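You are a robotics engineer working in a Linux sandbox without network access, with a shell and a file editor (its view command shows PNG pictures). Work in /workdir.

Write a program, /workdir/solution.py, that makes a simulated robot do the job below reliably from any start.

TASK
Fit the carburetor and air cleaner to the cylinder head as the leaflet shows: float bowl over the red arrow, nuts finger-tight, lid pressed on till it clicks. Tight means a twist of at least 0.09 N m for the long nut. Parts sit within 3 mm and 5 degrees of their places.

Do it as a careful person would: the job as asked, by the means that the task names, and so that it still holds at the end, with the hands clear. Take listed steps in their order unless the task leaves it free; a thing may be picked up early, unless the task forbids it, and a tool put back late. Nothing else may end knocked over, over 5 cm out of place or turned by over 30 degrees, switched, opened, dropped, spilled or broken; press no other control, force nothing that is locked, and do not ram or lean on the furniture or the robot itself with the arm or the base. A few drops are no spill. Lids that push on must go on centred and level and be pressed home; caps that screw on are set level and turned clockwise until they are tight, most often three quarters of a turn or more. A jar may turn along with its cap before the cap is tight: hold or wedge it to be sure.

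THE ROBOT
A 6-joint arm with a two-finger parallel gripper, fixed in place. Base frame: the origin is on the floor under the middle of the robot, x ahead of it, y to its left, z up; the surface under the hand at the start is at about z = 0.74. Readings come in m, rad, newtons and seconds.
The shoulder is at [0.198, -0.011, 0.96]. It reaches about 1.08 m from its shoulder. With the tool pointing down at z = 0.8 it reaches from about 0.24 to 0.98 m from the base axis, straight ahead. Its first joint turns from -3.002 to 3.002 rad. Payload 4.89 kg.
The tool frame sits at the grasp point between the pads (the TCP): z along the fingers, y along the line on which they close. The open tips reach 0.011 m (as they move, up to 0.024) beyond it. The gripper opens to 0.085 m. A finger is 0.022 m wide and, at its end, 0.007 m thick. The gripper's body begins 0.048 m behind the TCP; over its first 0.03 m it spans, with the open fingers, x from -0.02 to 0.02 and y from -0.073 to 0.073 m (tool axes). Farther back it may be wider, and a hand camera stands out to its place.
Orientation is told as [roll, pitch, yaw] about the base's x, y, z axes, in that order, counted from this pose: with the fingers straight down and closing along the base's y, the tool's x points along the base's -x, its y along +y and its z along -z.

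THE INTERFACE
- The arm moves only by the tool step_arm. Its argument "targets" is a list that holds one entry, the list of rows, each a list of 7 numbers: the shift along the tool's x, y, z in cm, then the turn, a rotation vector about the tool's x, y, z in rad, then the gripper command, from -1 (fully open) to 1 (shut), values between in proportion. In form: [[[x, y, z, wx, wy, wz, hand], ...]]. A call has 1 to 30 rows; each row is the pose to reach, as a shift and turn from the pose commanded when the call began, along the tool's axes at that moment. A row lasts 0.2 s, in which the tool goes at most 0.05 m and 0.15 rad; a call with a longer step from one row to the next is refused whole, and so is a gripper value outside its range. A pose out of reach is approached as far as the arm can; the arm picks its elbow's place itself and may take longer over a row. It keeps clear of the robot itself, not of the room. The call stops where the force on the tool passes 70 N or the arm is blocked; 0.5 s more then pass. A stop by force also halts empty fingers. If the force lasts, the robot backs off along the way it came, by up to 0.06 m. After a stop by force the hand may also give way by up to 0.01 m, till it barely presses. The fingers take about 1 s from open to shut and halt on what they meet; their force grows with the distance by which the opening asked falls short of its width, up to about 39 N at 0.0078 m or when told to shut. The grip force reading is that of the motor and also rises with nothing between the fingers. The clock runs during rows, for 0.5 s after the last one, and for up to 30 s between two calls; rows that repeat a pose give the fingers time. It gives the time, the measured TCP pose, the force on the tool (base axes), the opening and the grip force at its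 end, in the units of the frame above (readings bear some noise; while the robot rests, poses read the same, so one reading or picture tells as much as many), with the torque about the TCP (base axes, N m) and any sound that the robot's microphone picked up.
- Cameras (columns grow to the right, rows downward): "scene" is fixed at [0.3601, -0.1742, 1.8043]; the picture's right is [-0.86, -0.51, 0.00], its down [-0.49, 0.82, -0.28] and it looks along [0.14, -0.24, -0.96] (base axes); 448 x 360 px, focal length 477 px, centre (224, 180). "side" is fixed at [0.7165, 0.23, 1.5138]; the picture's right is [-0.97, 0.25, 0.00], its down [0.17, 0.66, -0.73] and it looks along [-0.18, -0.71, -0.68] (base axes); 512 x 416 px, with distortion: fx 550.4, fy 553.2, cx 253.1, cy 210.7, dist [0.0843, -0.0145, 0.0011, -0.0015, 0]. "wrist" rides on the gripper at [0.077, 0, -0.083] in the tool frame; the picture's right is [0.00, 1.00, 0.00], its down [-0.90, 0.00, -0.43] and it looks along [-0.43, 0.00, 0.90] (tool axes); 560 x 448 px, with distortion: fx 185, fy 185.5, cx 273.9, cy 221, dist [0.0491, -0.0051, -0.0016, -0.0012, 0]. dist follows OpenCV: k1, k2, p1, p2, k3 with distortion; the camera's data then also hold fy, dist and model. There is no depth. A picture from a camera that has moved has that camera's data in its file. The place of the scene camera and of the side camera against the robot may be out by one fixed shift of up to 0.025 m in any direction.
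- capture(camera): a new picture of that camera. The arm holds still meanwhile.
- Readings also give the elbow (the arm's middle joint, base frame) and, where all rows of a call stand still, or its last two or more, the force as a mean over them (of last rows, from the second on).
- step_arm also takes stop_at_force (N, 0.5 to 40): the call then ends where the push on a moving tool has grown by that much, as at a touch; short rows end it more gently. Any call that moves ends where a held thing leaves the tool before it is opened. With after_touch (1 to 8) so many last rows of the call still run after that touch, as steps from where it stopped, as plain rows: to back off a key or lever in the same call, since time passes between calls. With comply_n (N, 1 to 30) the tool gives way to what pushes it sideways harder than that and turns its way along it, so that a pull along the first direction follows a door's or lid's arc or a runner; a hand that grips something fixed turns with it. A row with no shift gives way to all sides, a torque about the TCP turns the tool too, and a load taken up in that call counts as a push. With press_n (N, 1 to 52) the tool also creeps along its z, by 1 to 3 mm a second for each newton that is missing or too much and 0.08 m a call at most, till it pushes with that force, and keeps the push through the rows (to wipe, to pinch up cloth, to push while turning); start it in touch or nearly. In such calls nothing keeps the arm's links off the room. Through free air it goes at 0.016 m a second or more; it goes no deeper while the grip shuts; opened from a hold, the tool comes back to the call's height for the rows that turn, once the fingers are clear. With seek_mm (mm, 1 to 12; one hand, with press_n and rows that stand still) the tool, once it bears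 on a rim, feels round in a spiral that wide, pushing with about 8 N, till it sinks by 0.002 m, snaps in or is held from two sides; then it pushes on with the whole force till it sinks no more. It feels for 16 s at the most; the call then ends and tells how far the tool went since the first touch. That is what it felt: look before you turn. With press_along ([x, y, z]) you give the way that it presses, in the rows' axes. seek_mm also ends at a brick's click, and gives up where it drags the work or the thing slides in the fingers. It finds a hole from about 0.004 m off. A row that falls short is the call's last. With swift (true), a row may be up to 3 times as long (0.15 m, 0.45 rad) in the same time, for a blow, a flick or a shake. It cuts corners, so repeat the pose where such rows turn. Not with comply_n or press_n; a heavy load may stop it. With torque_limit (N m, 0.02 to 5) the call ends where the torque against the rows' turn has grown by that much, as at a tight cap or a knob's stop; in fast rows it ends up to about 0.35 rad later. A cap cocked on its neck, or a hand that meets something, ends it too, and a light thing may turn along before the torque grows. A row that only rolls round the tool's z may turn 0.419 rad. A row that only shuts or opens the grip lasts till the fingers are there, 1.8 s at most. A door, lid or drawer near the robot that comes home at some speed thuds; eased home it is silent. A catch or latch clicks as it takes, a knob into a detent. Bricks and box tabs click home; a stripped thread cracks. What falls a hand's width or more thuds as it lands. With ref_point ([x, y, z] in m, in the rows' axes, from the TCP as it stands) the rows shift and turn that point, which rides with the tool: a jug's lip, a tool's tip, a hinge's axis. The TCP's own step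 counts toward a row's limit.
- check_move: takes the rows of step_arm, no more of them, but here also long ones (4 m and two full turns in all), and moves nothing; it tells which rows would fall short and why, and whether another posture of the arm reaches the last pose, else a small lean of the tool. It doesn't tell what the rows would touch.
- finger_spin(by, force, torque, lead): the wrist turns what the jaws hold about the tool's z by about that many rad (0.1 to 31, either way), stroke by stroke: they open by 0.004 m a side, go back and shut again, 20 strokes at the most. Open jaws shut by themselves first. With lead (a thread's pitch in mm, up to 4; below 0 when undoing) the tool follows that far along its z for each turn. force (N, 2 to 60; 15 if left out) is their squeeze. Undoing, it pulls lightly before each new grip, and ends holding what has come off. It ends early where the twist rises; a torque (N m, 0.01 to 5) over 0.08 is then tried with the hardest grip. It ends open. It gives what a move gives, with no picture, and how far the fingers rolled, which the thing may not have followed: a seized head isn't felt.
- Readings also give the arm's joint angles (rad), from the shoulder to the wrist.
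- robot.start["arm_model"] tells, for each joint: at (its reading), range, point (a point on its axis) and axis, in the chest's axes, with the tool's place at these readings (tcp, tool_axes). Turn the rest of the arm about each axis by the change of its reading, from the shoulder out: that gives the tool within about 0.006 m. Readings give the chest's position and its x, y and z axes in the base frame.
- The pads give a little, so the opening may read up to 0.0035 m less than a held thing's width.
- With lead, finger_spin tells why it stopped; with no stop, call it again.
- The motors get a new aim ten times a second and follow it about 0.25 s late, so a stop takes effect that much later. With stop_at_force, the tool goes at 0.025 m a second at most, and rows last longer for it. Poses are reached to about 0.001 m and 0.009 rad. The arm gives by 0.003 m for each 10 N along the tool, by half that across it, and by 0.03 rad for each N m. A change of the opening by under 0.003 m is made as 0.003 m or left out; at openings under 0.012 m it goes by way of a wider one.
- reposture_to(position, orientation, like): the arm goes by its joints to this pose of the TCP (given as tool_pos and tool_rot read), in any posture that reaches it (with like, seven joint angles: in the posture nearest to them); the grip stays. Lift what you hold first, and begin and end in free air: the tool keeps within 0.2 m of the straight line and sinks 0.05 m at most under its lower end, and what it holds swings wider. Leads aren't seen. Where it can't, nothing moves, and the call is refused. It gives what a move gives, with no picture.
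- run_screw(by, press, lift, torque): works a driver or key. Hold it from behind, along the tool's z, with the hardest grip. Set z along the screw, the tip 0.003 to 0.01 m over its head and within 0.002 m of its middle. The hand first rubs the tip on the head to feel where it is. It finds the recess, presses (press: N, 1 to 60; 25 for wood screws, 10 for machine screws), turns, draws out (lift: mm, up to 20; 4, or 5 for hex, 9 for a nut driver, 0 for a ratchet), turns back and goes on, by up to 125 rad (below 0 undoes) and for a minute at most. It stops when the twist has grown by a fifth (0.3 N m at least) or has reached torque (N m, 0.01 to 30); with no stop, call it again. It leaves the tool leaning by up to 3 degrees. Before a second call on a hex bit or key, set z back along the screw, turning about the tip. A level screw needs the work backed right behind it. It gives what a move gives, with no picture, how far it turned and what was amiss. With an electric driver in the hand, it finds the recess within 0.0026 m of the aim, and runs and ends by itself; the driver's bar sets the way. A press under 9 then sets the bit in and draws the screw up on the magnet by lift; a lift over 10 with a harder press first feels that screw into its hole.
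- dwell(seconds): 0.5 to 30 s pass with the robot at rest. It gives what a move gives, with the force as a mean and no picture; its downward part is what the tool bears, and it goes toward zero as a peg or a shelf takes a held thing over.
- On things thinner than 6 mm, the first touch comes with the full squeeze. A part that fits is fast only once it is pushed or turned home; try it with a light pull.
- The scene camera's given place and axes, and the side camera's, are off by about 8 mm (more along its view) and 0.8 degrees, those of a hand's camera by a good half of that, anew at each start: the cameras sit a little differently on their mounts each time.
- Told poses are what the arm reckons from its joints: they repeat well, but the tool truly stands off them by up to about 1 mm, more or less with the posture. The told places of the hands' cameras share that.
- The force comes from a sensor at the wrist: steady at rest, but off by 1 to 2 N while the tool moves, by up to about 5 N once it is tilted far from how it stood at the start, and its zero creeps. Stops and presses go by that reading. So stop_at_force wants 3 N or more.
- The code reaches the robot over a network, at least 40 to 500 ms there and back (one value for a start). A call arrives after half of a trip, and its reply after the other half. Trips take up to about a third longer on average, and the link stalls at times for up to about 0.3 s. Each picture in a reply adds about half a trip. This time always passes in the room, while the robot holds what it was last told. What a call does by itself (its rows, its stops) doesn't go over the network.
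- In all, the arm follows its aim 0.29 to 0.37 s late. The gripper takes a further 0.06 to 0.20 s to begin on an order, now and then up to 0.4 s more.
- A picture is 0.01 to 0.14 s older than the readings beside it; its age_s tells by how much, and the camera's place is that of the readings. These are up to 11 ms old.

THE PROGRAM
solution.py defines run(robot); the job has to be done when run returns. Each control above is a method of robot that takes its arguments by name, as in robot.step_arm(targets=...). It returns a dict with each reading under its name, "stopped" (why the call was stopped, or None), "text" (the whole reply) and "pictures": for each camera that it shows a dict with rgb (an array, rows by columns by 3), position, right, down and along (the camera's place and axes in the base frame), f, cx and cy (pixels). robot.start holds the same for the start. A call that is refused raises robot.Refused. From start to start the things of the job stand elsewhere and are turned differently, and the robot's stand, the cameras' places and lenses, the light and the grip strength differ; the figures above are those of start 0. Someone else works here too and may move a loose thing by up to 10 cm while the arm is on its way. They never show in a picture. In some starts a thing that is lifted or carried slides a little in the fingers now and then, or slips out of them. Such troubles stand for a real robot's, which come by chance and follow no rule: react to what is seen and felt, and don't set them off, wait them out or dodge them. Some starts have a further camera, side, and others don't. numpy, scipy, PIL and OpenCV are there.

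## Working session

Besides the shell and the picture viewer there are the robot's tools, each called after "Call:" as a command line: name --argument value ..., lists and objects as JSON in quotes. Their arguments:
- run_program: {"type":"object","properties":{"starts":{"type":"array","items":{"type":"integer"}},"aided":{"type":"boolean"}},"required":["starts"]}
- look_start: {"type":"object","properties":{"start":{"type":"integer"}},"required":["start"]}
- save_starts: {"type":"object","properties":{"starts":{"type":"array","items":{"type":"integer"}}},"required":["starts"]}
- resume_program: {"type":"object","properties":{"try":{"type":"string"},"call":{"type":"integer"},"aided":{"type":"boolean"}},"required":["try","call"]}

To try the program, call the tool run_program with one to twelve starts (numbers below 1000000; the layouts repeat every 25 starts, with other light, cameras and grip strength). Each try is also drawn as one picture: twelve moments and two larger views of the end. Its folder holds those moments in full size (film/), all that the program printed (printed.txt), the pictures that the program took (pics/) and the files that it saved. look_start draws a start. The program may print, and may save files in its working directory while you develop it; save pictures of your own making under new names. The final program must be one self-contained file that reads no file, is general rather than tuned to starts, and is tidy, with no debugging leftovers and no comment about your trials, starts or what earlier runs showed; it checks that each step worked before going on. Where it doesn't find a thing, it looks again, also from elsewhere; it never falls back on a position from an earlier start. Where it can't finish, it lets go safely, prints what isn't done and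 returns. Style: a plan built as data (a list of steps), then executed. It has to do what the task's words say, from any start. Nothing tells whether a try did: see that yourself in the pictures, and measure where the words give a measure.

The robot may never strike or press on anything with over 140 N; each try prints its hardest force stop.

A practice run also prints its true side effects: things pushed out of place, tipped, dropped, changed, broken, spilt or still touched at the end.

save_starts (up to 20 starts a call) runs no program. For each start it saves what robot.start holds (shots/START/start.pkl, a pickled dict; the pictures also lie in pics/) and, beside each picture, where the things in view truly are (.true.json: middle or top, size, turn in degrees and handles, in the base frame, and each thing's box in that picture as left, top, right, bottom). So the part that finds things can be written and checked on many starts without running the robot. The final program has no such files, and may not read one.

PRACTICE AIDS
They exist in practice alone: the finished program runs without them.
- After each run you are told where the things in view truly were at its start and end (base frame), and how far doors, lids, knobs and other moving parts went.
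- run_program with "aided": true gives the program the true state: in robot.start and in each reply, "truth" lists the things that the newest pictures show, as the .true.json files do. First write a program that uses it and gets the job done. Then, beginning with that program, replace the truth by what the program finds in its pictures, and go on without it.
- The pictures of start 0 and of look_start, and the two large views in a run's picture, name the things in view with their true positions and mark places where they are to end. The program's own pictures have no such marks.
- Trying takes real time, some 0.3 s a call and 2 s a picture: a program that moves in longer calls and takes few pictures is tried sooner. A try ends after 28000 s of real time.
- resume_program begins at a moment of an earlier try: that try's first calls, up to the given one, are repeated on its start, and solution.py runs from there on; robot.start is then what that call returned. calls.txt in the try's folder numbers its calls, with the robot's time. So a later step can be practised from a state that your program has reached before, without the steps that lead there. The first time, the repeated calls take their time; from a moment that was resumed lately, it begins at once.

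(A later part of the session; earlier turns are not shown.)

View /workdir/v/a.png

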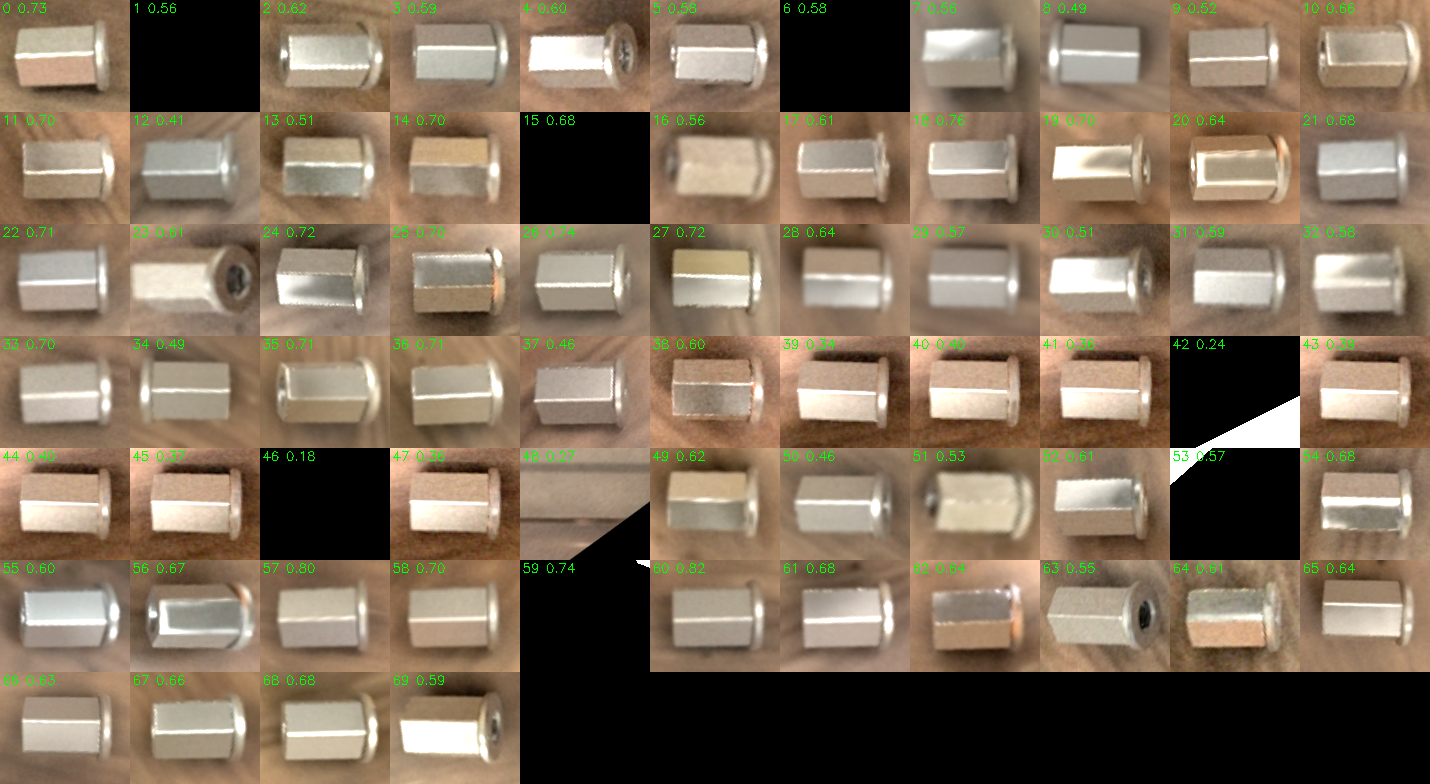

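```bash
cd /workdir && cmp solution.py v/solution_070.py && echo same && wc -l solution.py src/*.py && grep -n "def \|^class " solution.py | head -220
```

```text
same
  1967 solution.py
   137 src/a_head.py
   167 src/b_view.py
   338 src/c_model.py
   313 src/d_find.py
   160 src/e_arm.py
   150 src/f_plan.py
   702 src/g_job.py
  3934 total
28:class Trouble(Exception):
32:class NoWay(Trouble):
36:class Lost(Trouble):
45:def turn(vector):
49:def turn_z(angle):
53:def turn_of(matrix):
57:def heading(angle):
61:def bearing(vector):
65:def wrap(angle, period=2 * np.pi):
69:def unit(vectors):
73:def at_height(point, z):
77:def tool_axes(yaw, lean=0.0):
83:class Pose:
88:    def flat(point, yaw):
91:    def __call__(self, points):
94:    def __matmul__(self, other):
97:    def inverse(self):
100:    def shifted(self, by):
103:    def gap_to(self, other):
107:    def near(self, other, distance, angle):
111:    def yaw(self):
115:    def tilt(self):
119:def gap(things, points):
128:def lean_of(tool):
132:def tip_reach(opening):
140:def hand_blocks(opening):
153:def told_place(picture):
158:class View:
161:    def __init__(self, picture, fix=np.zeros(6), tool=None, opening=0.085):
172:    def correct(self, fix):
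184:    def bend(self, x, y):
191:    def project(self, points):
197:    def rays(self, pixels):
205:    def sample(image, pixels):
212:    def sees(self, pixels):
216:class Sheet:
219:    def __init__(self, middle, half_x, half_y, step, yaw=0.0):
224:    def point(self, cells, z):
228:    def cell(self, points):
232:    def lay(self, view, z):
242:class Region:
245:    def __init__(self, sheet, marks):
249:    def distance(self, points):
254:def grain_matches(views, sheet, z, levels):
279:def calibrate(views, middle):
288:        def misfit(x):
307:class Edges:
315:    def __init__(self, rows, solids=()):
321:    def of(point, along, normal=0.0, thickness=0.0, girth=0.0):
327:    def __add__(self, other):
330:    def at(self, pose):
334:    def narrowed(self, share):
337:    def above(self, z):
340:    def hidden(self, points, toward, depth=0.0004):
343:    def seen_from(self, eye):
354:def ring(discs, count):
363:def outline(discs, z, thickness=0.0, hole=False):
373:def rod(x, y, radius, low, high):
378:def corners(length, width, radius, y=0.0):
383:class Patch:
390:def patch(colour, z, *places):
394:class Solid:
400:    def __init__(self, colour, discs, low, high, holes=(), rims=None, frame=ORIGIN):
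425:    def distance(self, points):
428:    def hides(self, points, toward, depth):
436:class Block:
441:    def at(self, pose):
444:    def distance(self, points):
448:    def points(self):
452:def block(length, width, height, x=0.0, y=0.0, z=0.0, lean=0.0):
458:class Pinch:
471:class Model:
488:    def __post_init__(self):
494:    def resting(self, axes):
498:    def lies(self, props=()):
507:def made_of(*solids):
541:def diamond(margin=0.0):
545:def side_pinches(width, z, floor):
549:def side_handles(width, z):
553:def flat_part(name, colour, thickness, margin):
564:def hollow_part(name, colour, length, width, radius, height, wall, floor):
669:def tint(log_colours):
674:def bench_colour(views, middle, z):
680:def not_bench(views, sheet, z, bench):
687:def colours_at(points, views, bench):
696:def colour_match(model, pose, views, bench):
711:def edge_field(views, sheet, z):
723:def peaks(score, count, apart):
730:def layers(model, lie):
747:def search(model, lie, views, sheet, bench, avoid=(), supports=()):
783:def nearest_edges(edges, pose, view, reach):
804:def fit(edges, guess, views, slack, axes=np.eye(3), reaches=NEAR):
806:    def posed(x):
817:        def errors(x):
833:class Sighting:
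839:def sighting(model, guess, views, bench, slack, reaches=NEAR):
846:def nut_likeness(pose, views, bench, known):
865:def by_place(model, sightings):
878:def spot(model, lies, views, sheet, bench, slack, avoid=(), supports=(), slanted=()):
906:def traced(edges, pose, view, frame):
915:def best_fit(edges, guess, offsets, views, slack, margin, axes=np.eye(3)):
921:def followed(edges, before, view):
934:def stayed(edges, before, view):
945:def bright_specks(views, sheet, z):
963:def posture(tool):
973:def arm_balls(tool):
984:def reachable(tool, span=0.815):
991:class OutOfReach:
995:    def distance(points):
1000:def strain(tool):
1007:def lean_and_twist(tool):
1013:def way(start, goal, pace):
1026:def nearest_between(start, goal, point):
1033:class Hand:
1036:    def __init__(self, robot):
1045:    def note(self, reply):
1053:    def order(self, control, **arguments):
1059:    def follow(self, poses, **options):
1072:    def move(self, goal, pace=0.03, touch=None):
1090:    def creep(self, goal, touch=4):
1096:    def rise(self, by, straighten=0.0):
1100:    def grip(self, opening):
1109:    def look(self):
1118:def finger_balls(opening):
1126:def body_balls(opening):
1135:def lowest(balls, tool):
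1139:def clearance(tool, opening, blocks, floor, held=None):
1149:def route(start, goal, room):
1151:    def raised(pose, z, pull):
1154:    def stops(z, pull_out, pull_in):
1157:    def length(option):
1160:    def spare(a, b):
1181:class Grasp:
1191:def grasps(model, floor, far):
1219:def stances(model, held, width):
1229:def rescues(model, pose, floor):
1250:def fingertips_on(point, opening):
1257:def viewpoints(point, distance, swing, slant):
1269:class Step:
1315:class Hold:
1324:    def pose(self):
1330:class Job:
1331:    def __init__(self, robot):
1353:    def blocks(self, without=None):
1357:    def room(self, tool, opening, blocks, rise=HOVER, approach=UP):
1367:    def travel(self, goal, opening=None):
1378:    def view(self, point, distance, swing=0.0, slant=0.0):
1391:    def sweep(self, radius, z, offsets, swing=0.0):
1402:    def whole_bench(self):
1405:    def survey(self):
1445:    def note_places(self, steps, views):
1450:    def chart(self, views):
1461:    def sight(self, step, views, sheet, heights=(), props=(0.4,), slanted=()):
1476:    def locate(self, step, views):
1484:    def look_at(self, step):
1493:    def supports(self, step, point, radius):
1501:    def look_round(self, step, guess, radius):
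1524:    def find(self, step):
1543:    def guesses(self, step):
1551:    def measure_hold(self):
1564:    def seat(self, step, z=None):
1568:    def goals(self, step):
1575:    def release_pose(self, step, goal, held):
1582:    def room_to_set(self, step, goal, held, opening, blocks):
1587:    def hidden_over(self, step, goal, held, blocks):
1593:    def best_goal(self, step, held, opening):
1604:    def clear_height(self, step):
1609:    def choose(self, step, pose, options, must_fit=False):
1627:    def grasp_for(self, step, pose):
1636:    def bare_places(self, step, near, margin):
1646:    def free_place(self, step, held):
1666:    def way_out(self, step, top, opening):
1672:        def gaps(motion):
1690:    def still_there(self, step, distance, angle):
1698:    def drag(self, step):
1713:    def take(self, step, grasp):
1745:    def lift(self, least):
1752:    def let_go(self):
1758:    def set_down(self, step):
1773:    def set_on(self, step):
1788:    def tool_at(self, step, goal, z):
1792:    def feel_past(self, step, goal, z, retreat, offsets):
1810:    def lower(self, step, goal):
1825:    def on_stack(self, step):
1832:    def seated(self, step, z):
1856:    def tighten(self, step):
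1875:    def press(self, step):
1890:    def recover(self, step, trouble):
1914:    def finish(self, step):
1927:    def advance(self, step):
1938:    def carry_out(self, step):
1954:    def run(self):
1962:def run(robot):
```

```bash
cd /workdir && cat dev/t48.py dev/t49.py dev/rv2.py dev/build.sh
```

```text
exec(open('/workdir/dev/rv2.py').read())
from multiprocessing import Pool
def one(name):
    r=Run2(name); j=r.make(); out=[]; st=PLAN[6]
    for s in PLAN[6:8]: j.places.pop(s,None)
    def hit(n):
        t=View(dict(json.load(open(r.files[n][:-4]+'.json')),rgb=np.zeros((9,9,3),np.uint8))).told; tool=t@MOUNT.inverse(); d=tool.R[:,2]
        return t.p+d*(j.z+.003-t.p[2])/d[2],t.p
    H=[hit(n) for n in r.ns]; i=50
    while i<len(H)-2:
        P=np.array([h[0] for h in H[i:i+3]]); C=np.array([h[1] for h in H[i:i+3]])
        if np.ptp(P,axis=0).max()<.008 and np.ptp(C[:,:2],axis=0).max()>.01 and C[:,2].min()<.9:
            ns=r.ns[i:i+3]; V=[r.view(n) for n in ns]; mid=at_height(P.mean(0),j.z)
            j.fallen.discard(st); S=j.sight(st,V,Sheet(mid,.09,.09,.001))
            out.append(dict(run=name,ns=ns,mid=mid,pose=S[0].pose,like=S[0].like,w=S[0].weight)); i+=3
            print(name,ns,S[0].pose.p.round(3),round(np.degrees(S[0].pose.yaw)),f'{S[0].like:.2f}',flush=True)
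        else: i+=1
    return out
if __name__=='__main__':
    names=[d.split('/')[-1] for d in sorted(glob.glob('/workdir/runs/065_*')+glob.glob('/workdir/runs/070_*'))]
    with Pool(2) as p: R=sum(p.map(one,names,1),[])
    pickle.dump(R,open('/workdir/v/nuts3.pkl','wb')); print(len(R))
exec(open('/workdir/dev/rv2.py').read())
R=pickle.load(open('/workdir/v/nuts3.pkl','rb')); ims=[]
for i,e in enumerate(R):
    r=Run2(e['run']); j=r.make(); V=[r.view(n) for n in e['ns']]; p=e['pose']
    def q(v):
        d=v.camera.p-p.p; return np.linalg.norm(np.cross(unit(d),p.R[:,0]))**2/np.linalg.norm(d)
    v=max(V,key=q); g=np.stack(np.meshgrid(np.linspace(-14,14,130),np.linspace(-12,12,112)),-1)*MM
    c=p(NUT.centre); y=unit(np.cross(v.camera.p-c,p.R[:,0]))
    im=v.sample(v.rgb,v.project(c+g[...,:1]*p.R[:,0]+g[...,1:]*y)).astype(float); im=np.clip(im*110/np.median(im),0,255).astype(np.uint8)
    cv2.putText(im,f"{i} {e['like']:.2f}",(2,12),0,.42,(0,255,0),1); ims.append(im)
grid(ims,11,gamma=.8)
# replay helpers for runs of the final program (no dbg.pkl)
exec(open('/workdir/dev/rv.py').read())
class Run2:
    def __init__(s,name):
        s.name=name; s.d='/workdir/runs/'+name; s.start=int(name.split('start')[1])
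        s.files={int(os.path.basename(f).split('_')[0]):f for f in glob.glob(s.d+'/pics/*_wrist.png')}
        s.ns=sorted(s.files)[1:]
    def view(s,n,opening=0.085): return mkview(loadpic(s.files[n]),s.job.hand.fix,opening)
    def feed(s,n): s.k=s.ns.index(n)
    def make(s):
        j=s.job=Job(FakeRobot(pickle.load(open(f'/workdir/shots/{s.start%25}/start.pkl','rb'))))
        sc=json.load(open(s.d+'/pics/000_scene.json')); a=np.array(sc['along'])
        j.middle=sc['position']+a*(BENCH_Z-sc['position'][2])/a[2]; s.k=0
        def look():
            v=s.view(s.ns[s.k]); s.k+=1; j.hand.pose=v.tool; return v
        j.hand.look=look; j.travel=lambda *a,**k:None
        fn=f'/workdir/v/s2_{s.name}.pkl'
        if not os.path.exists(fn):
            j.survey()
            pickle.dump(dict(fix=j.hand.fix,places={PLAN.index(k):v for k,v in j.places.items()},**{k:getattr(j,k) for k in ('z','bench','head','fixed','leaflet','area','foreign')}),open(fn,'wb'))
        D=pickle.load(open(fn,'rb')); j.hand.fix=D.pop('fix'); j.places={PLAN[k]:v for k,v in D.pop('places').items()}; j.__dict__.update(D)
        for st in PLAN[:6]: j.places[st]=j.goals(st)[0]; j.done.append(st)
        return j
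#!/bin/bash
cd /workdir; if [ "$1" = final ]; then cat src/[a-z]_*.py > solution.py; else cat src/[a-z]_*.py dev/dbg.py "$@" > solution.py; fi; python3 -m py_compile solution.py && wc -l solution.py
```

```bash
cd /workdir && sed -n 1,330p solution.py
```

```text
"""Fits the carburetor and air cleaner to the cylinder head, in the order of the leaflet.

The hand camera is calibrated on the grain of the bench.  Edge models of the parts are then
found in its pictures.  PLAN lists the steps; each one looks at its part just before taking it,
measures it in the fingers, fits it, and checks the result.

Lengths are in metres, except in the part models, which are drawn in millimetres.  The frame of
a part has its origin in the middle of its underside, x along the two studs and the red arrow
toward -y.
"""
from contextlib import suppress
from dataclasses import dataclass, replace
from functools import cache
from itertools import product

import cv2
import numpy as np
from scipy.optimize import least_squares
from scipy.spatial.transform import Rotation

MM = 0.001
BENCH_Z = 0.74
UP = np.array([0.0, 0.0, 1.0])
DOWN_AXES = np.diag([-1.0, 1.0, -1.0])      # the tool's axes at orientation [0, 0, 0]
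CAMERA_IN_TOOL = np.array([0.0768, 0.0, -0.083])


class Trouble(Exception):
    """A move or a check did not work."""


class NoWay(Trouble):
    """A move was not begun, for want of room."""


class Lost(Trouble):
    """Trying again in the same way is not likely to help."""


FAULTS = (Trouble, ValueError, IndexError, cv2.error)       # a picture that shows too little can also break a fit


# ---------------------------------------------------------------- geometry

def turn(vector):
    return Rotation.from_rotvec(vector).as_matrix()


def turn_z(angle):
    return turn(UP * angle)


def turn_of(matrix):
    return Rotation.from_matrix(matrix).as_rotvec()


def heading(angle):
    return np.array([np.cos(angle), np.sin(angle), 0.0])


def bearing(vector):
    return float(np.arctan2(vector[1], vector[0]))


def wrap(angle, period=2 * np.pi):
    return (angle + period / 2) % period - period / 2


def unit(vectors):
    return vectors / np.maximum(np.linalg.norm(vectors, axis=-1, keepdims=True), 1e-12)


def at_height(point, z):
    return np.array([point[0], point[1], z])


def tool_axes(yaw, lean=0.0):
    """Fingers down, then leaned so that they point along the heading `yaw`, away from the camera."""
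    return turn_z(yaw) @ turn([0.0, -lean, 0.0]) @ DOWN_AXES


@dataclass
class Pose:
    p: np.ndarray
    R: np.ndarray

    @staticmethod
    def flat(point, yaw):
        return Pose(np.array(point, float), turn_z(yaw))

    def __call__(self, points):
        return np.asarray(points) @ self.R.T + self.p

    def __matmul__(self, other):
        return Pose(self(other.p), self.R @ other.R)

    def inverse(self):
        return Pose(-self.R.T @ self.p, self.R.T)

    def shifted(self, by):
        return Pose(self.p + by, self.R)

    def gap_to(self, other):
        """The distance and the angle between two poses."""
        return np.linalg.norm(other.p - self.p), np.linalg.norm(turn_of(self.R.T @ other.R))

    def near(self, other, distance, angle):
        return bool(np.all(np.array(self.gap_to(other)) < (distance, angle)))

    @property
    def yaw(self):
        return bearing(self.R[:, 0])

    @property
    def tilt(self):
        return float(np.arccos(np.clip(self.R[2, 2], -1, 1)))


def gap(things, points):
    """For each point, its distance from the nearest of these things; below zero within one."""
    return np.min([thing.distance(points) for thing in things], 0)


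ORIGIN = Pose.flat((0, 0, 0), 0)
HALF_TURN = Pose.flat((0, 0, 0), np.pi)


def lean_of(tool):
    return float(np.arccos(np.clip(-tool.R[2, 2], -1, 1)))


def tip_reach(opening):
    """How far the fingertips stand out beyond the TCP."""
    return float(np.interp(opening, [0.015, 0.03, 0.045, 0.06, 0.072, 0.085],
                           [0.0243, 0.0237, 0.0221, 0.0191, 0.0159, 0.0113]))


# ---------------------------------------------------------------- pictures

def hand_blocks(opening):
    """Corners of convex blocks that cover what the hand camera sees of the hand (tool frame)."""
    tip, pad = tip_reach(opening) / MM, opening / 2 / MM
    sections = [[(11, pad, pad + 7.5, tip), (11, pad, pad + 14, tip - 38)],
                [(18, pad + 1, pad + 12, tip - 42), (19.5, 6, 22, -62)],
                [(14, pad + 6, pad + 24, tip - 44), (12, 45, 72, -75)],
                [(18, 0, 30, -50), (38, 0, 42, -85)]]
    for side in (-1, 1):
        for block in sections:
            yield MM * np.array([(x, side * y, z) for half, inner, outer, z in block
                                 for x in (-half, half) for y in (inner, outer)])


def told_place(picture):
    left, _, right = np.linalg.svd(np.column_stack([picture[key] for key in ("right", "down", "along")]))
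    return Pose(np.array(picture["position"], float), left @ right)


class View:
    """A picture with its camera.  `fix` is the camera's true offset from its told place."""

    def __init__(self, picture, fix=np.zeros(6), tool=None, opening=0.085):
        self.rgb = np.asarray(picture["rgb"])
        self.log = np.log(self.rgb.astype(np.float32) + 12)
        self.soft = cv2.GaussianBlur(np.sqrt(self.rgb.astype(np.float32) + 12) / 8, (0, 0), 0.6)
        self.told = told_place(picture)
        self.focal = np.array([picture["f"], picture.get("fy", picture["f"])])
        self.centre = np.array([picture["cx"], picture["cy"]]) - 0.5
        self.lens = np.array(picture.get("dist", np.zeros(5)), float)
        self.tool, self.opening = tool, opening
        self.correct(fix)

    def correct(self, fix):
        self.camera = self.told @ Pose(fix[:3], turn(fix[3:6]))
        self.free = np.zeros(self.rgb.shape[:2], np.uint8)
        self.free[3:-3, 3:-3] = 1
        if self.tool is not None:
            for block in hand_blocks(self.opening):
                share = np.linspace(0, 1, 8)[:, None, None, None]
                edges = (block[:, None] * share + block[None] * (1 - share)).reshape(-1, 3)
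                hull = cv2.convexHull(np.round(self.project(self.tool(edges))).astype(np.int32))
                cv2.fillConvexPoly(self.free, hull, 0)
            self.free = cv2.erode(self.free, np.ones((5, 5)))

    def bend(self, x, y):
        k1, k2, p1, p2, k3 = self.lens
        r2 = np.minimum(x * x + y * y, 5)
        gain = 1 + r2 * (k1 + r2 * (k2 + r2 * k3))
        return np.stack([x * gain + 2 * p1 * x * y + p2 * (r2 + 2 * x * x),
                         y * gain + p1 * (r2 + 2 * y * y) + 2 * p2 * x * y], -1)

    def project(self, points):
        local = (np.asarray(points) - self.camera.p) @ self.camera.R
        depth = np.maximum(local[..., 2], 1e-3)
        x, y = np.clip(local[..., 0] / depth, -9, 9), np.clip(local[..., 1] / depth, -9, 9)
        return self.bend(x, y) * self.focal + self.centre

    def rays(self, pixels):
        target = (np.asarray(pixels, float) - self.centre) / self.focal
        guess = target.copy()
        for _ in range(12):
            guess += target - self.bend(guess[..., 0], guess[..., 1])
        return np.concatenate([guess, np.ones_like(guess[..., :1])], -1)

    @staticmethod
    def sample(image, pixels):
        shape = pixels.shape[:-1] + image.shape[2:]
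        if not pixels.size:
            return np.zeros(shape)
        grid = pixels.astype(np.float32).reshape(len(pixels), -1, 2)
        return cv2.remap(image, grid[..., 0], grid[..., 1], cv2.INTER_LINEAR).reshape(shape)

    def sees(self, pixels):
        return self.sample(self.free, pixels) > 0


class Sheet:
    """A level grid of points, on which pictures are laid out as if seen from straight above."""

    def __init__(self, middle, half_x, half_y, step, yaw=0.0):
        self.frame, self.step = Pose.flat(at_height(middle, 0), yaw), step
        self.half = np.array([round(half_x / step), round(half_y / step)])
        self.cells = np.stack(np.meshgrid(*[np.arange(2 * n + 1) for n in self.half]), -1)

    def point(self, cells, z):
        flat = (np.asarray(cells) - self.half) * self.step
        return self.frame(np.concatenate([flat, np.full_like(flat[..., :1], z)], -1))

    def cell(self, points):
        cells = np.round(self.frame.inverse()(points)[..., :2] / self.step).astype(np.int32) + self.half
        return np.clip(cells, 0, 2 * self.half)

    def lay(self, view, z):
        """The picture's log colours on the plane at height z, and how sharply each cell is seen."""
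        points = self.point(self.cells, z)
        pixels = view.project(points)
        seen = cv2.erode(view.sees(pixels).astype(np.uint8), np.ones((5, 5)))
        drop = max(view.camera.p[2] - z, 0.0)
        sharpness = view.focal[0] * MM * drop / np.sum((points - view.camera.p) ** 2, -1)
        return view.sample(view.log, pixels), (seen * sharpness).astype(np.float32)


class Region:
    """A part of the bench, marked on a sheet."""

    def __init__(self, sheet, marks):
        inward, outward = (cv2.distanceTransform(np.uint8(mask), cv2.DIST_L2, 5) for mask in (marks, ~marks))
        self.sheet, self.gaps = sheet, (outward - inward) * sheet.step

    def distance(self, points):
        cells = self.sheet.cell(points)
        return self.gaps[cells[..., 1], cells[..., 0]]


def grain_matches(views, sheet, z, levels):
    """Points of the bench's grain followed from each picture into each other one."""
    laid = []
    for view in views:
        colours, sharpness = sheet.lay(view, z)
        grey = colours.mean(-1)
        grain = cv2.GaussianBlur(grey, (0, 0), 1.0) - cv2.GaussianBlur(grey, (0, 0), 6.0)
        usable = cv2.erode((sharpness > 0.25).astype(np.uint8), np.ones((25, 25)))
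        laid.append((np.clip(128 + 600 * grain, 0, 255).astype(np.uint8), usable))
    for i, (first, mask_i) in enumerate(laid):
        for j, (second, mask_j) in enumerate(laid[:i]):
            start = cv2.goodFeaturesToTrack(first, 120, 0.002, 20, mask=mask_i & mask_j, blockSize=9)
            if start is None:
                continue
            track = dict(winSize=(25, 25), maxLevel=levels)
            end, there, misfit = cv2.calcOpticalFlowPyrLK(first, second, start, None, **track)
            back, home, _ = cv2.calcOpticalFlowPyrLK(second, first, end, None, **track)
            good = ((there & home > 0) & (misfit < 14) & (np.linalg.norm(back - start, axis=2) < 0.5)).ravel()
            if good.sum() > 3:
                rays = [views[k].camera.inverse()(sheet.point(cells[good, 0], z))
                        for k, cells in ((i, start), (j, end))]
                yield views[i], rays[0], views[j], rays[1]
                yield views[j], rays[1], views[i], rays[0]


def calibrate(views, middle):
    """The hand camera's offset and the bench's height that make all pictures of the bench agree."""
    sheet = Sheet(middle, 0.24, 0.24, 0.001)
    state = np.r_[np.zeros(6), BENCH_Z]
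    for levels, scales in ((3, (3.0, 1.0, 0.3)), (0, (0.3,)), (0, (0.2,))):
        matches = list(grain_matches(views, sheet, state[6], levels))
        if sum(len(match[1]) for match in matches) < 200:
            raise Trouble("the hand camera could not be calibrated")

        def misfit(x):
            offset = Pose(x[:3], turn(x[3:6]))
            errors = [x[:3] / 0.02, x[3:6] / 0.05, [(x[6] - BENCH_Z) / 0.01]]
            for one, rays, other, seen in matches:
                camera = one.told @ offset
                rays = rays @ camera.R.T
                local = (other.told @ offset).inverse()(camera.p + rays * (x[6] - camera.p[2]) / rays[:, 2:])
                errors.append(((local / local[:, 2:] - seen / seen[:, 2:])[:, :2] * other.focal).ravel())
            return np.concatenate(errors)

        for scale in scales:
            state = least_squares(misfit, state, loss="cauchy", f_scale=scale, x_scale=MM).x
        for view in views:
            view.correct(state[:6])
    return state[:6], state[6]


# ---------------------------------------------------------------- edge models

class Edges:
    """Points on the edges of a thing, each with its direction and the normal of its wall.

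    half: the point lies in the middle of a thin plate, whose faces are this far off.
    girth: the point lies on the axis of a rod, whose outline is this far to the side.
    solids: the pieces that can hide the points.
    """

    def __init__(self, rows, solids=()):
        self.rows, self.solids = rows, solids
        self.point, self.along, self.normal, self.half = (rows[:, i:i + 3] for i in (0, 3, 6, 9))
        self.girth = rows[:, 12:]

    @staticmethod
    def of(point, along, normal=0.0, thickness=0.0, girth=0.0):
        rows = np.zeros((len(point), 13))
        rows[:, :3], rows[:, 3:6], rows[:, 6:9] = point * MM, along, normal
        rows[:, 11], rows[:, 12] = thickness * MM / 2, girth * MM
        return Edges(rows)

    def __add__(self, other):
        return Edges(np.vstack([self.rows, other.rows]), self.solids + other.solids)

    def at(self, pose):
```

```bash
cd /workdir && sed -n 330,665p solution.py
```

```text
    def at(self, pose):
        turned = [vectors @ pose.R.T for vectors in (self.along, self.normal, self.half)]
        return Edges(np.hstack([pose(self.point), *turned, self.girth]), self.solids)

    def narrowed(self, share):
        return Edges(self.rows * np.r_[1, share, np.ones(11)])

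    def above(self, z):
        return Edges(self.rows[self.point[:, 2] > z * MM], self.solids)

    def hidden(self, points, toward, depth=0.0004):
        return sum((solid.hides(points, toward, depth) for solid in self.solids), np.zeros(len(points))) > 0

    def seen_from(self, eye):
        """Points, directions and outward normals of the edges that show from `eye`."""
        toward = unit(eye - self.point)
        beside = unit(np.cross(self.along, toward)) * np.sign(self.girth)
        points = self.point + beside * np.abs(self.girth)
        to_face = self.half * np.sign(np.sum(self.half * toward, 1, keepdims=True))
        shows = ~self.hidden(points + to_face, toward)
        points = points - to_face * np.sign(np.sum(self.normal * toward, 1, keepdims=True))
        return points[shows], self.along[shows], (self.normal + beside)[shows]


def ring(discs, count):
    """Points round some discs (x, y, radius), and the bearings of their normals; the first one comes twice."""
    angles = np.linspace(0, 2 * np.pi, count + 1)
    rays, discs = np.column_stack([np.cos(angles), np.sin(angles)]), np.array(discs, float)
    outermost = discs[np.argmax(rays @ discs[:, :2].T + discs[:, 2], 1)]
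    points = outermost[:, :2] + rays * outermost[:, 2:]
    return np.vstack([points[:-1], points[:1]]), angles


def outline(discs, z, thickness=0.0, hole=False):
    """The level outline round some discs, or of a hole of that shape."""
    points, angles = ring(discs, 360)
    run = np.r_[0, np.cumsum(np.linalg.norm(np.diff(points, axis=0), axis=1))]
    marks = np.linspace(0, run[-1], 4 * round(run[-1] / np.clip(run[-1] / 110, 1, 4) / 4), endpoint=False)
    x, y, angle = (np.interp(marks, run, values) for values in (*points.T, angles))
    normal = np.column_stack([np.cos(angle), np.sin(angle), 0 * x]) * (-1 if hole else 1)
    return Edges.of(np.column_stack([x, y, 0 * x + z]), np.cross(UP, normal), normal, thickness)


def rod(x, y, radius, low, high):
    axis = np.linspace([x, y, low], [x, y, high], round((high - low) / 1.6) + 1)
    return Edges.of(axis, UP, girth=radius) + Edges.of(axis, UP, girth=-radius)


def corners(length, width, radius, y=0.0):
    return [(i * (length / 2 - radius), y + j * (width / 2 - radius), radius) for i in (-1, 1) for j in (-1, 1)]


@dataclass
class Patch:
    """Points on a surface of one colour."""
    colour: str
    points: np.ndarray
    normals: np.ndarray


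def patch(colour, z, *places):
    return Patch(colour, MM * np.array([(x, y, z) for x, y in places]), np.tile(UP, (len(places), 1)))


class Solid:
    """A convex piece of a part: the outline round some discs, drawn up from `low` to `high` in `frame`.

    holes: discs that go right through.  rims: the heights at which its outline shows as an edge.
    """

    def __init__(self, colour, discs, low, high, holes=(), rims=None, frame=ORIGIN):
        points = ring(discs, 24)[0]
        walls = unit(np.diff(points, axis=0)) @ [[0, -1, 0], [1, 0, 0]]
        corner = np.array([(x, y, z) for z in (low, high) for x, y in points[:-1]])
        self.corners = frame(MM * corner)
        self.normals = np.vstack([walls, UP, -UP]) @ frame.R.T
        self.limits = (self.corners @ self.normals.T).max(0)

        thin = high - low <= 4
        levels = [((low + high) / 2, high - low)] if thin else [(z, 0) for z in ((low, high) if rims is None else rims)]
        edges = [outline(shape, z, thickness, shape is not discs)
                 for z, thickness in levels for shape in [discs] + [[hole] for hole in holes]]
        edges += [rod(*disc, low + 1.5, high - 1.5) for disc in discs if high - low > 9]
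        self.edges = sum(edges, Edges(np.zeros((0, 13)), (self,))).at(frame)

        grid = np.array(list(product(*np.linspace(points.min(0), points.max(0), 11).T)))
        inside = np.all(grid @ walls[:, :2].T < np.sum(points[:-1] * walls[:, :2], 1) - 1.5, 1)
        for x, y, radius in holes:
            inside &= np.hypot(*(grid - (x, y)).T) > radius + 1.5
        side = outline(discs, 0)
        spots = [(x, y, z, *normal) for x, y in grid[inside] for z, normal in ((low, -UP), (high, UP))]
        spots += [(x, y, z, *normal) for (x, y, _), normal in zip(side.point[::2] / MM, side.normal[::2])
                  for z in np.linspace(low, high, 5)[1:-1] if high - low > 9]
        self.patch = Patch(colour, frame(MM * np.array(spots)[:, :3]), np.array(spots)[:, 3:] @ frame.R.T)

    def distance(self, points):
        return (points @ self.normals.T - self.limits).max(-1)

    def hides(self, points, toward, depth):
        """Whether the rays from the points pass through the piece by more than `depth`."""
        rate = toward @ self.normals.T
        reach = (self.limits - depth - points @ self.normals.T) / np.where(rate == 0, 1e-12, rate)
        return np.maximum(np.where(rate < 0, reach, 0).max(-1), 0) < np.where(rate >= 0, reach, np.inf).min(-1)


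@dataclass
class Block:
    """A box that the hand must keep out of."""
    pose: Pose
    half: np.ndarray

    def at(self, pose):
        return Block(pose @ self.pose, self.half)

    def distance(self, points):
        beyond = np.abs((points - self.pose.p) @ self.pose.R) - self.half
        return np.linalg.norm(np.maximum(beyond, 0), axis=-1) + np.minimum(beyond.max(-1), 0)

    def points(self):
        return self.pose(self.half * np.array(list(product((-1, 0, 1), repeat=3))))


def block(length, width, height, x=0.0, y=0.0, z=0.0, lean=0.0):
    foot = Pose(MM * np.array([x, y, z]), turn([-lean, 0, 0]))
    return Block(foot @ Pose.flat(UP * height * MM / 2, 0), MM * np.array([length, width, height]) / 2)


@dataclass
class Pinch:
    """A way to hold a part that lies right side up: the line on which the fingers close, and where they touch."""
    across: float               # degrees from the part's x
    width: float
    touch: tuple
    floor: float                # the fingers reach down to this height
    cost: float = 0.0           # how much less sure it is than the best one
    fits: bool = True           # else it only serves to bring the part to a better place
    skims: bool = False         # the fingertips must bear on what the part lies on
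    steepest: float = 60.0      # degrees: the hand leans between -60 and this


@dataclass(eq=False)
class Model:
    name: str
    edges: Edges
    bulk: list                  # blocks that hold it
    pinches: list = ()
    handles: list = ()          # (axis, width, middle): where it can be gripped however it lies
    tumbles: list = ()          # (roll, pitch) in degrees: how else it may lie after a fall
    alikes: list = ()           # other poses in which it looks nearly the same
    patches: list = ()
    symmetric: bool = True      # the same after half a turn
    rest: float = 0.0           # height of its underside over the bench at the start
    squeeze: float = 0.004      # how far under its width the fingers are told to go
    soft: bool = False          # it squashes between them
    like: float = 0.25          # from close by, a likeness above this counts as found
    like_fallen: float = 0.25   # the same where it may lie in any way
    like_sure: float = 0.39     # a likeness above this ends a search at once

    def __post_init__(self):
        self.patches = self.patches or [solid.patch for solid in self.edges.solids]
        self.points = np.vstack([piece.points() for piece in self.bulk])
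        self.corners = np.vstack([solid.corners for solid in self.edges.solids] or [self.points])
        self.centre = self.bulk[0].pose.p

    def resting(self, axes):
        """Its pose, so turned, on a level surface and over its origin."""
        return Pose(-at_height(axes @ self.centre, (self.corners @ axes[2]).min()), axes)

    def lies(self, props=()):
        """How it may lie after a fall: on one of its sides, or propped up at these angles."""
        sides = [turn(Y * pitch) @ turn(X * roll) for roll, pitch in np.radians([(0, 0), *self.tumbles])]
        ways = [heading(angle) for angle in np.arange(4 if self.symmetric else 8) * np.pi / 4]
        propped = [turn(toward * angle) @ side for side, angle, toward in product(sides, props, ways)
                   if abs(side[2, 2]) > 0.999]
        return [self.resting(axes) for axes in sides + propped]


def made_of(*solids):
    return sum((solid.edges for solid in solids[1:]), solids[0].edges)


# Colours as (brightness, red over green, blue over green), in logs against the bench's own colour:
# the middle of the range and its half width.
COLOURS = {
    "blue": ((0.2, -0.56, 0.5), (0.9, 0.3, 0.3)),
    "red": ((0.05, 0.58, -0.02), (0.8, 0.3, 0.2)),
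    "brass": ((0.3, -0.04, -0.38), (1.0, 0.15, 0.22)),
    "brown": ((-0.2, 0.22, -0.1), (0.9, 0.22, 0.24)),
    "metal": ((0.4, -0.17, 0.12), (0.9, 0.11, 0.14)),
    "mirror": ((0.5, -0.12, 0.08), (1.1, 0.18, 0.2)),
    "grey": ((0.05, -0.18, 0.17), (0.65, 0.1, 0.1)),
    "black": ((-0.7, -0.15, 0.15), (0.8, 0.1, 0.11)),
    "orange": ((0.1, 0.47, -0.54), (0.7, 0.25, 0.3)),
    "yellow": ((0.3, -0.05, -0.65), (0.7, 0.14, 0.3)),
    "beige": ((0.4, -0.08, -0.08), (0.6, 0.1, 0.13)),
    "paper": ((0.8, -0.13, 0.05), (0.5, 0.1, 0.15)),
}

X, Y, Z = np.eye(3)
STUD_X = 21.5
STUD_TIP_Z = 152.0
SHOULDER_Z = 134.0              # below this the studs are thicker
PORT_Z = 64.0
HOLES = [(0, 0, 10), (STUD_X, 0, 3.6), (-STUD_X, 0, 3.6)]
ARROW = [(0, -73.3, 0.1), (-18.7, -46.3, 0.1), (18.7, -46.3, 0.1)]
BOWL = Pose(MM * 26 * UP, turn([np.pi / 2, 0, 0]))
INLET = Pose(MM * np.array([0, -20, 34]), turn([0, np.pi / 2, 0]))
NUT_LYING = Pose(MM * np.array([9, 0, 7.0]), turn([0, -np.radians(93), 0]) @ turn_z(np.pi / 2))
NUT_ON_HEAD = Pose(MM * 18 * UP, turn([np.pi, 0, 0]))


def diamond(margin=0.0):
    return [(0, 0, 16.9 + margin), (STUD_X, 0, 7.9 + margin), (-STUD_X, 0, 7.9 + margin)]


def side_pinches(width, z, floor):
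    return [Pinch(90, width, (x, 0, z), floor, 0.01 * abs(x)) for x in (0, -20, 20, -38, 38)]


def side_handles(width, z):
    return [(Y, width, (x, 0, z)) for x in (0, -38, 38)]


def flat_part(name, colour, thickness, margin):
    """A plate from the gasket stand.  On a bare top, the rounded fingertips only get a thin one with their corners."""
    length, width = 58.8 + 2 * margin, 33.8 + 2 * margin
    off_top = Pinch(90, width - 2, (0, 0, thickness - 1.2), 0, 1.0, False, True, 60 if thickness > 3 else -50)
    return Model(
        name, made_of(Solid(colour, diamond(margin), 0, thickness, HOLES)), [block(length, width, thickness)],
        [Pinch(0, length, (0, 0, thickness / 2), thickness - 7), off_top],
        [(X, length, (0, 0, thickness - 2)), (Y, width - 2, (0, 0, thickness - 2))], rest=0.014,
        like=0.42, like_fallen=0.42, like_sure=0.56)


def hollow_part(name, colour, length, width, radius, height, wall, floor):
    """A box with rounded corners that is open underneath."""
    inner_rim = outline(corners(length - 2 * wall, width - 2 * wall, radius - wall), 0, hole=True)
    return Model(
        name, made_of(Solid(colour, corners(length, width, radius), 0, height)) + inner_rim,
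        [block(length, width, height)], side_pinches(width, (floor + height) / 2 + 2, floor),
        side_handles(width, height / 2) + [(Z, height, (0, y * (width / 2 - 2), height / 2)) for y in (-1, 1)],
        [(90, 0), (180, 0), (0, 90)])


PORT_GASKET = flat_part("port gasket", "blue", 1.5, 1.3)
CARB_GASKET = flat_part("carburetor gasket", "red", 1.5, 1.3)
SPACER = flat_part("spacer plate", "brass", 4.0, 0.0)
INSULATOR = Model(
    "insulator block",
    made_of(Solid("brown", diamond(), 0, 14, HOLES), Solid("brown", corners(60, 28, 5.5, y=27), 0, 3)),
    [block(58.8, 33.8, 14), block(60, 28, 3, y=27)],
    [Pinch(0, 58.8, (0, 0, 11), 3.5)] + [Pinch(across, 33.8, (0, 0, 11), 4.5, 0.3) for across in (66, 90, 114)],
    [(X, 58.8, (0, 0, 7)), (X, 60, (0, 30, 1.5))] + [(Z, 14, (x, 0, 7)) for x in (-18, 18)],
    [(90, 0), (-80, 0), (160, 0), (180, 0), (-160, 0), (0, 90), (0, -90)],
    [HALF_TURN, Pose(MM * 14 * UP, turn(Y * np.pi))], symmetric=False)
CARBURETOR = Model(
    "carburetor",
    made_of(Solid("metal", diamond(), 47, 52, HOLES), Solid("metal", diamond(), 0, 5, HOLES),
            Solid("metal", [(0, 0, 14), (STUD_X, 0, 7.4), (-STUD_X, 0, 7.4)], 5, 47, rims=()),
            Solid("brass", [(0, 0, 21.2)], 22.5, 39, frame=BOWL),
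            Solid("brass", [(0, 0, 15)], 39, 45, rims=(45,), frame=BOWL),
            Solid("metal", [(0, 0, 4.8)], 45, 48.7, rims=(48.7,), frame=BOWL),
            Solid("brass", [(0, 0, 2.4)], 20, 34.5, rims=(34.5,), frame=INLET),
            Solid("metal", [(0, -10, 4)], -26, -14, rims=(), frame=BOWL)),
    [block(58.8, 44, 52, y=5), block(46, 32, 48, y=-33)],
    [Pinch(0, 58.8, (0, 0, 48), 36), Pinch(0, 42.4, (0, -35, 26), 17, fits=False)],
    [(X, 58.8, (0, 0, z)) for z in (10, 26, 42)] + [(Z, 52, (x, 0, 26)) for x in (-20, 20)]
    + [(heading(angle)[[0, 2, 1]], 42.4, (0, -31, 26)) for angle in np.arange(6) * np.pi / 6],
    [(roll, pitch) for roll, pitch in product(range(-88, 45, 22), range(-60, 61, 30)) if roll or pitch] + [(0, 90)],
    [BOWL @ Pose.flat((0, 0, 0), angle) @ BOWL.inverse() for angle in np.arange(1, 12) * np.pi / 6],
    symmetric=False, squeeze=0.008)
BASE = Model(
    "air cleaner base",
    made_of(Solid("grey", corners(124, 60, 14), 0, 4, HOLES))
    + outline(corners(116.5, 52.3, 11.2), 12) + outline(corners(111.5, 47.3, 8.8), 12, hole=True),
    [block(124, 60, 4)] + [block(116, 3, 12, y=y) for y in (-25, 25)] + [block(3, 52, 12, x=x) for x in (-57, 57)],
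    side_pinches(52.3, 11, 5.6), side_handles(60, 1) + side_handles(52.3, 10), [(180, 0), (80, 0)])
FILTER = hollow_part("pleated filter", "orange", 109.5, 45.4, 9.5, 28, 7, 12)
FOAM = Model(
    "foam pad", made_of(Solid("yellow", corners(108, 44, 9.5), 0, 9)), [block(108, 44, 9)],
    side_pinches(44, 7.3, 1.6), side_handles(44, 6), [(90, 0)], squeeze=0.016, soft=True)
LID = hollow_part("air cleaner lid", "black", 124.3, 60, 14.5, 43, 2.5, 20)
NUT = Model(        # drawn standing on its flange, then laid on its side with the flange toward +x
    "long nut",
    made_of(Solid("mirror", [(*6.85 * heading(angle)[:2], 0.1) for angle in np.arange(6) * np.pi / 3], 1.5, 18,
                  [(0, 0, 3)], (18,), NUT_LYING),
            Solid("mirror", [(0, 0, 7.5)], 0, 1.5, [(0, 0, 3)], frame=NUT_LYING)),
    [block(18, 14, 14)],
    [Pinch(90, 13.8, (-4, 0, 6.5), 1.3), Pinch(0, 18.2, (0, 0, 6.5), 1.3, fits=False)]
    + [Pinch(across, 15, (0, 0, 6.5), 1.3, 0.3, fits=False) for across in (75, 105)],
    [(turn(X * angle) @ Y, 14, (x, 0, 7)) for angle in np.arange(6) * np.pi / 6 for x in (0, -5)]
    + [(heading(angle), 18.5, (0, 0, 7)) for angle in np.arange(-2, 3) * np.pi / 6],
    [(0, 93), (0, -87)],
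    [Pose.flat((x * MM, y * MM, 0), yaw) for x, y, yaw in product((0, -3, 3), (0, -3, 3, -6, 6), (0, np.pi))][1:],
    symmetric=False, squeeze=0.008, like=0.37, like_fallen=0.38, like_sure=0.48)
HEAD = Model(
    "cylinder head",
    sum([outline([(x, y, 4)], 18.5) for x in (-67.2, 67.2) for y in (-64.8, 57)]
        + [rod(x, 0, 2.8, PORT_Z + 6, STUD_TIP_Z - 3) + outline([(x, 0, 2.6)], STUD_TIP_Z) for x in (-STUD_X, STUD_X)]
        + [outline(ARROW, 18), outline(HOLES[:1], PORT_Z, hole=True)],
        outline(corners(155.5, 143.4, 0.5, y=-4.4), 18)),
    [block(156, 144, 18, y=-4), block(68, 82, PORT_Z, y=6), block(24, 52, 58, x=-44, y=7),
     block(44, 18, 56, x=54, y=12), block(6, 6, STUD_TIP_Z, x=-STUD_X), block(6, 6, STUD_TIP_Z, x=STUD_X)],
    patches=[patch("red", 18, (0, -60), (-6, -53), (6, -53)),
             patch("beige", 18, (-40, -62), (40, -62), (-55, -45), (55, -45), (-55, 60), (55, 60))], symmetric=False)
LEAFLET = Model(
    "leaflet", Edges.of(np.linspace([-210, 0, 0], [210, 0, 0], 105), X, -Y),
    [block(424, 20, 300, y=8, lean=0.47), block(424, 70, 265, y=160), block(424, 600, 10, y=300),
     block(3000, 1000, 1000, y=660)],       # the last block is the wall behind it
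    patches=[patch("paper", 2 * y, *[(x, y) for x in (-195, -120, 0, 30, 195)]) for y in (5, 20)], symmetric=False)
STAND = block(36, 66, 12.8, z=-14)
BENCH = block(4000, 4000, 50, z=-50)

# ---------------------------------------------------------------- finding and fitting

# How far a guess may be off, along and about x, y and z.
LYING = np.array([0.01, 0.01, 0.0005, 0.002, 0.002, 0.2])
TUMBLED = np.array([0.01, 0.01, 0.0005, 0.002, 0.002, 0.01])
RAISED = np.array([0.01, 0.01, 0.002, 0.01, 0.01, 0.2])
LOOSE = np.array([0.01, 0.01, 0.008, 0.15, 0.15, 0.2])
STACKED = np.array([0.002, 0.002, 0.001, 0.03, 0.03, 0.05])
LEVEL = np.array([0.002, 0.002, 0.0005, 0.002, 0.002, 0.05])
GRIPPED = np.array([0.002, 0.002, 0.0001, 0.001, 0.001, 0.02])
SLIDING = np.array([0.001, 0.0001, 0.001, 0.001, 0.02, 0.005])
SWINGING = np.array([0.001, 0.0001, 0.001, 0.02, 0.06, 0.08])

# How far from the model's edges, in pixels, each round of a fit looks.
NEAR = (4, 3, 2, 1.5, 1.5)
FAR = (12, 12, 8, 6, 4, 3, 2, 1.5)

# Where further fits of a thing that may lie in any way begin, from its middle.
NUDGES = [Pose(0.005 * way[:3], turn(0.14 * way[3:])) for way in (*np.eye(6)[2:5], *-np.eye(6)[2:5])]

# Where fits of a held thing begin, in the tool's axes.
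SLIDES = [Pose.flat(MM * np.array([x, 0, z]), 0) for x, z in product((0, -3, 3, -6, 6, -9, 9), (0, 3, 6, 9))]
SWINGS = [Pose(slide.p, turn(swing)) for slide in SLIDES[::2]
```

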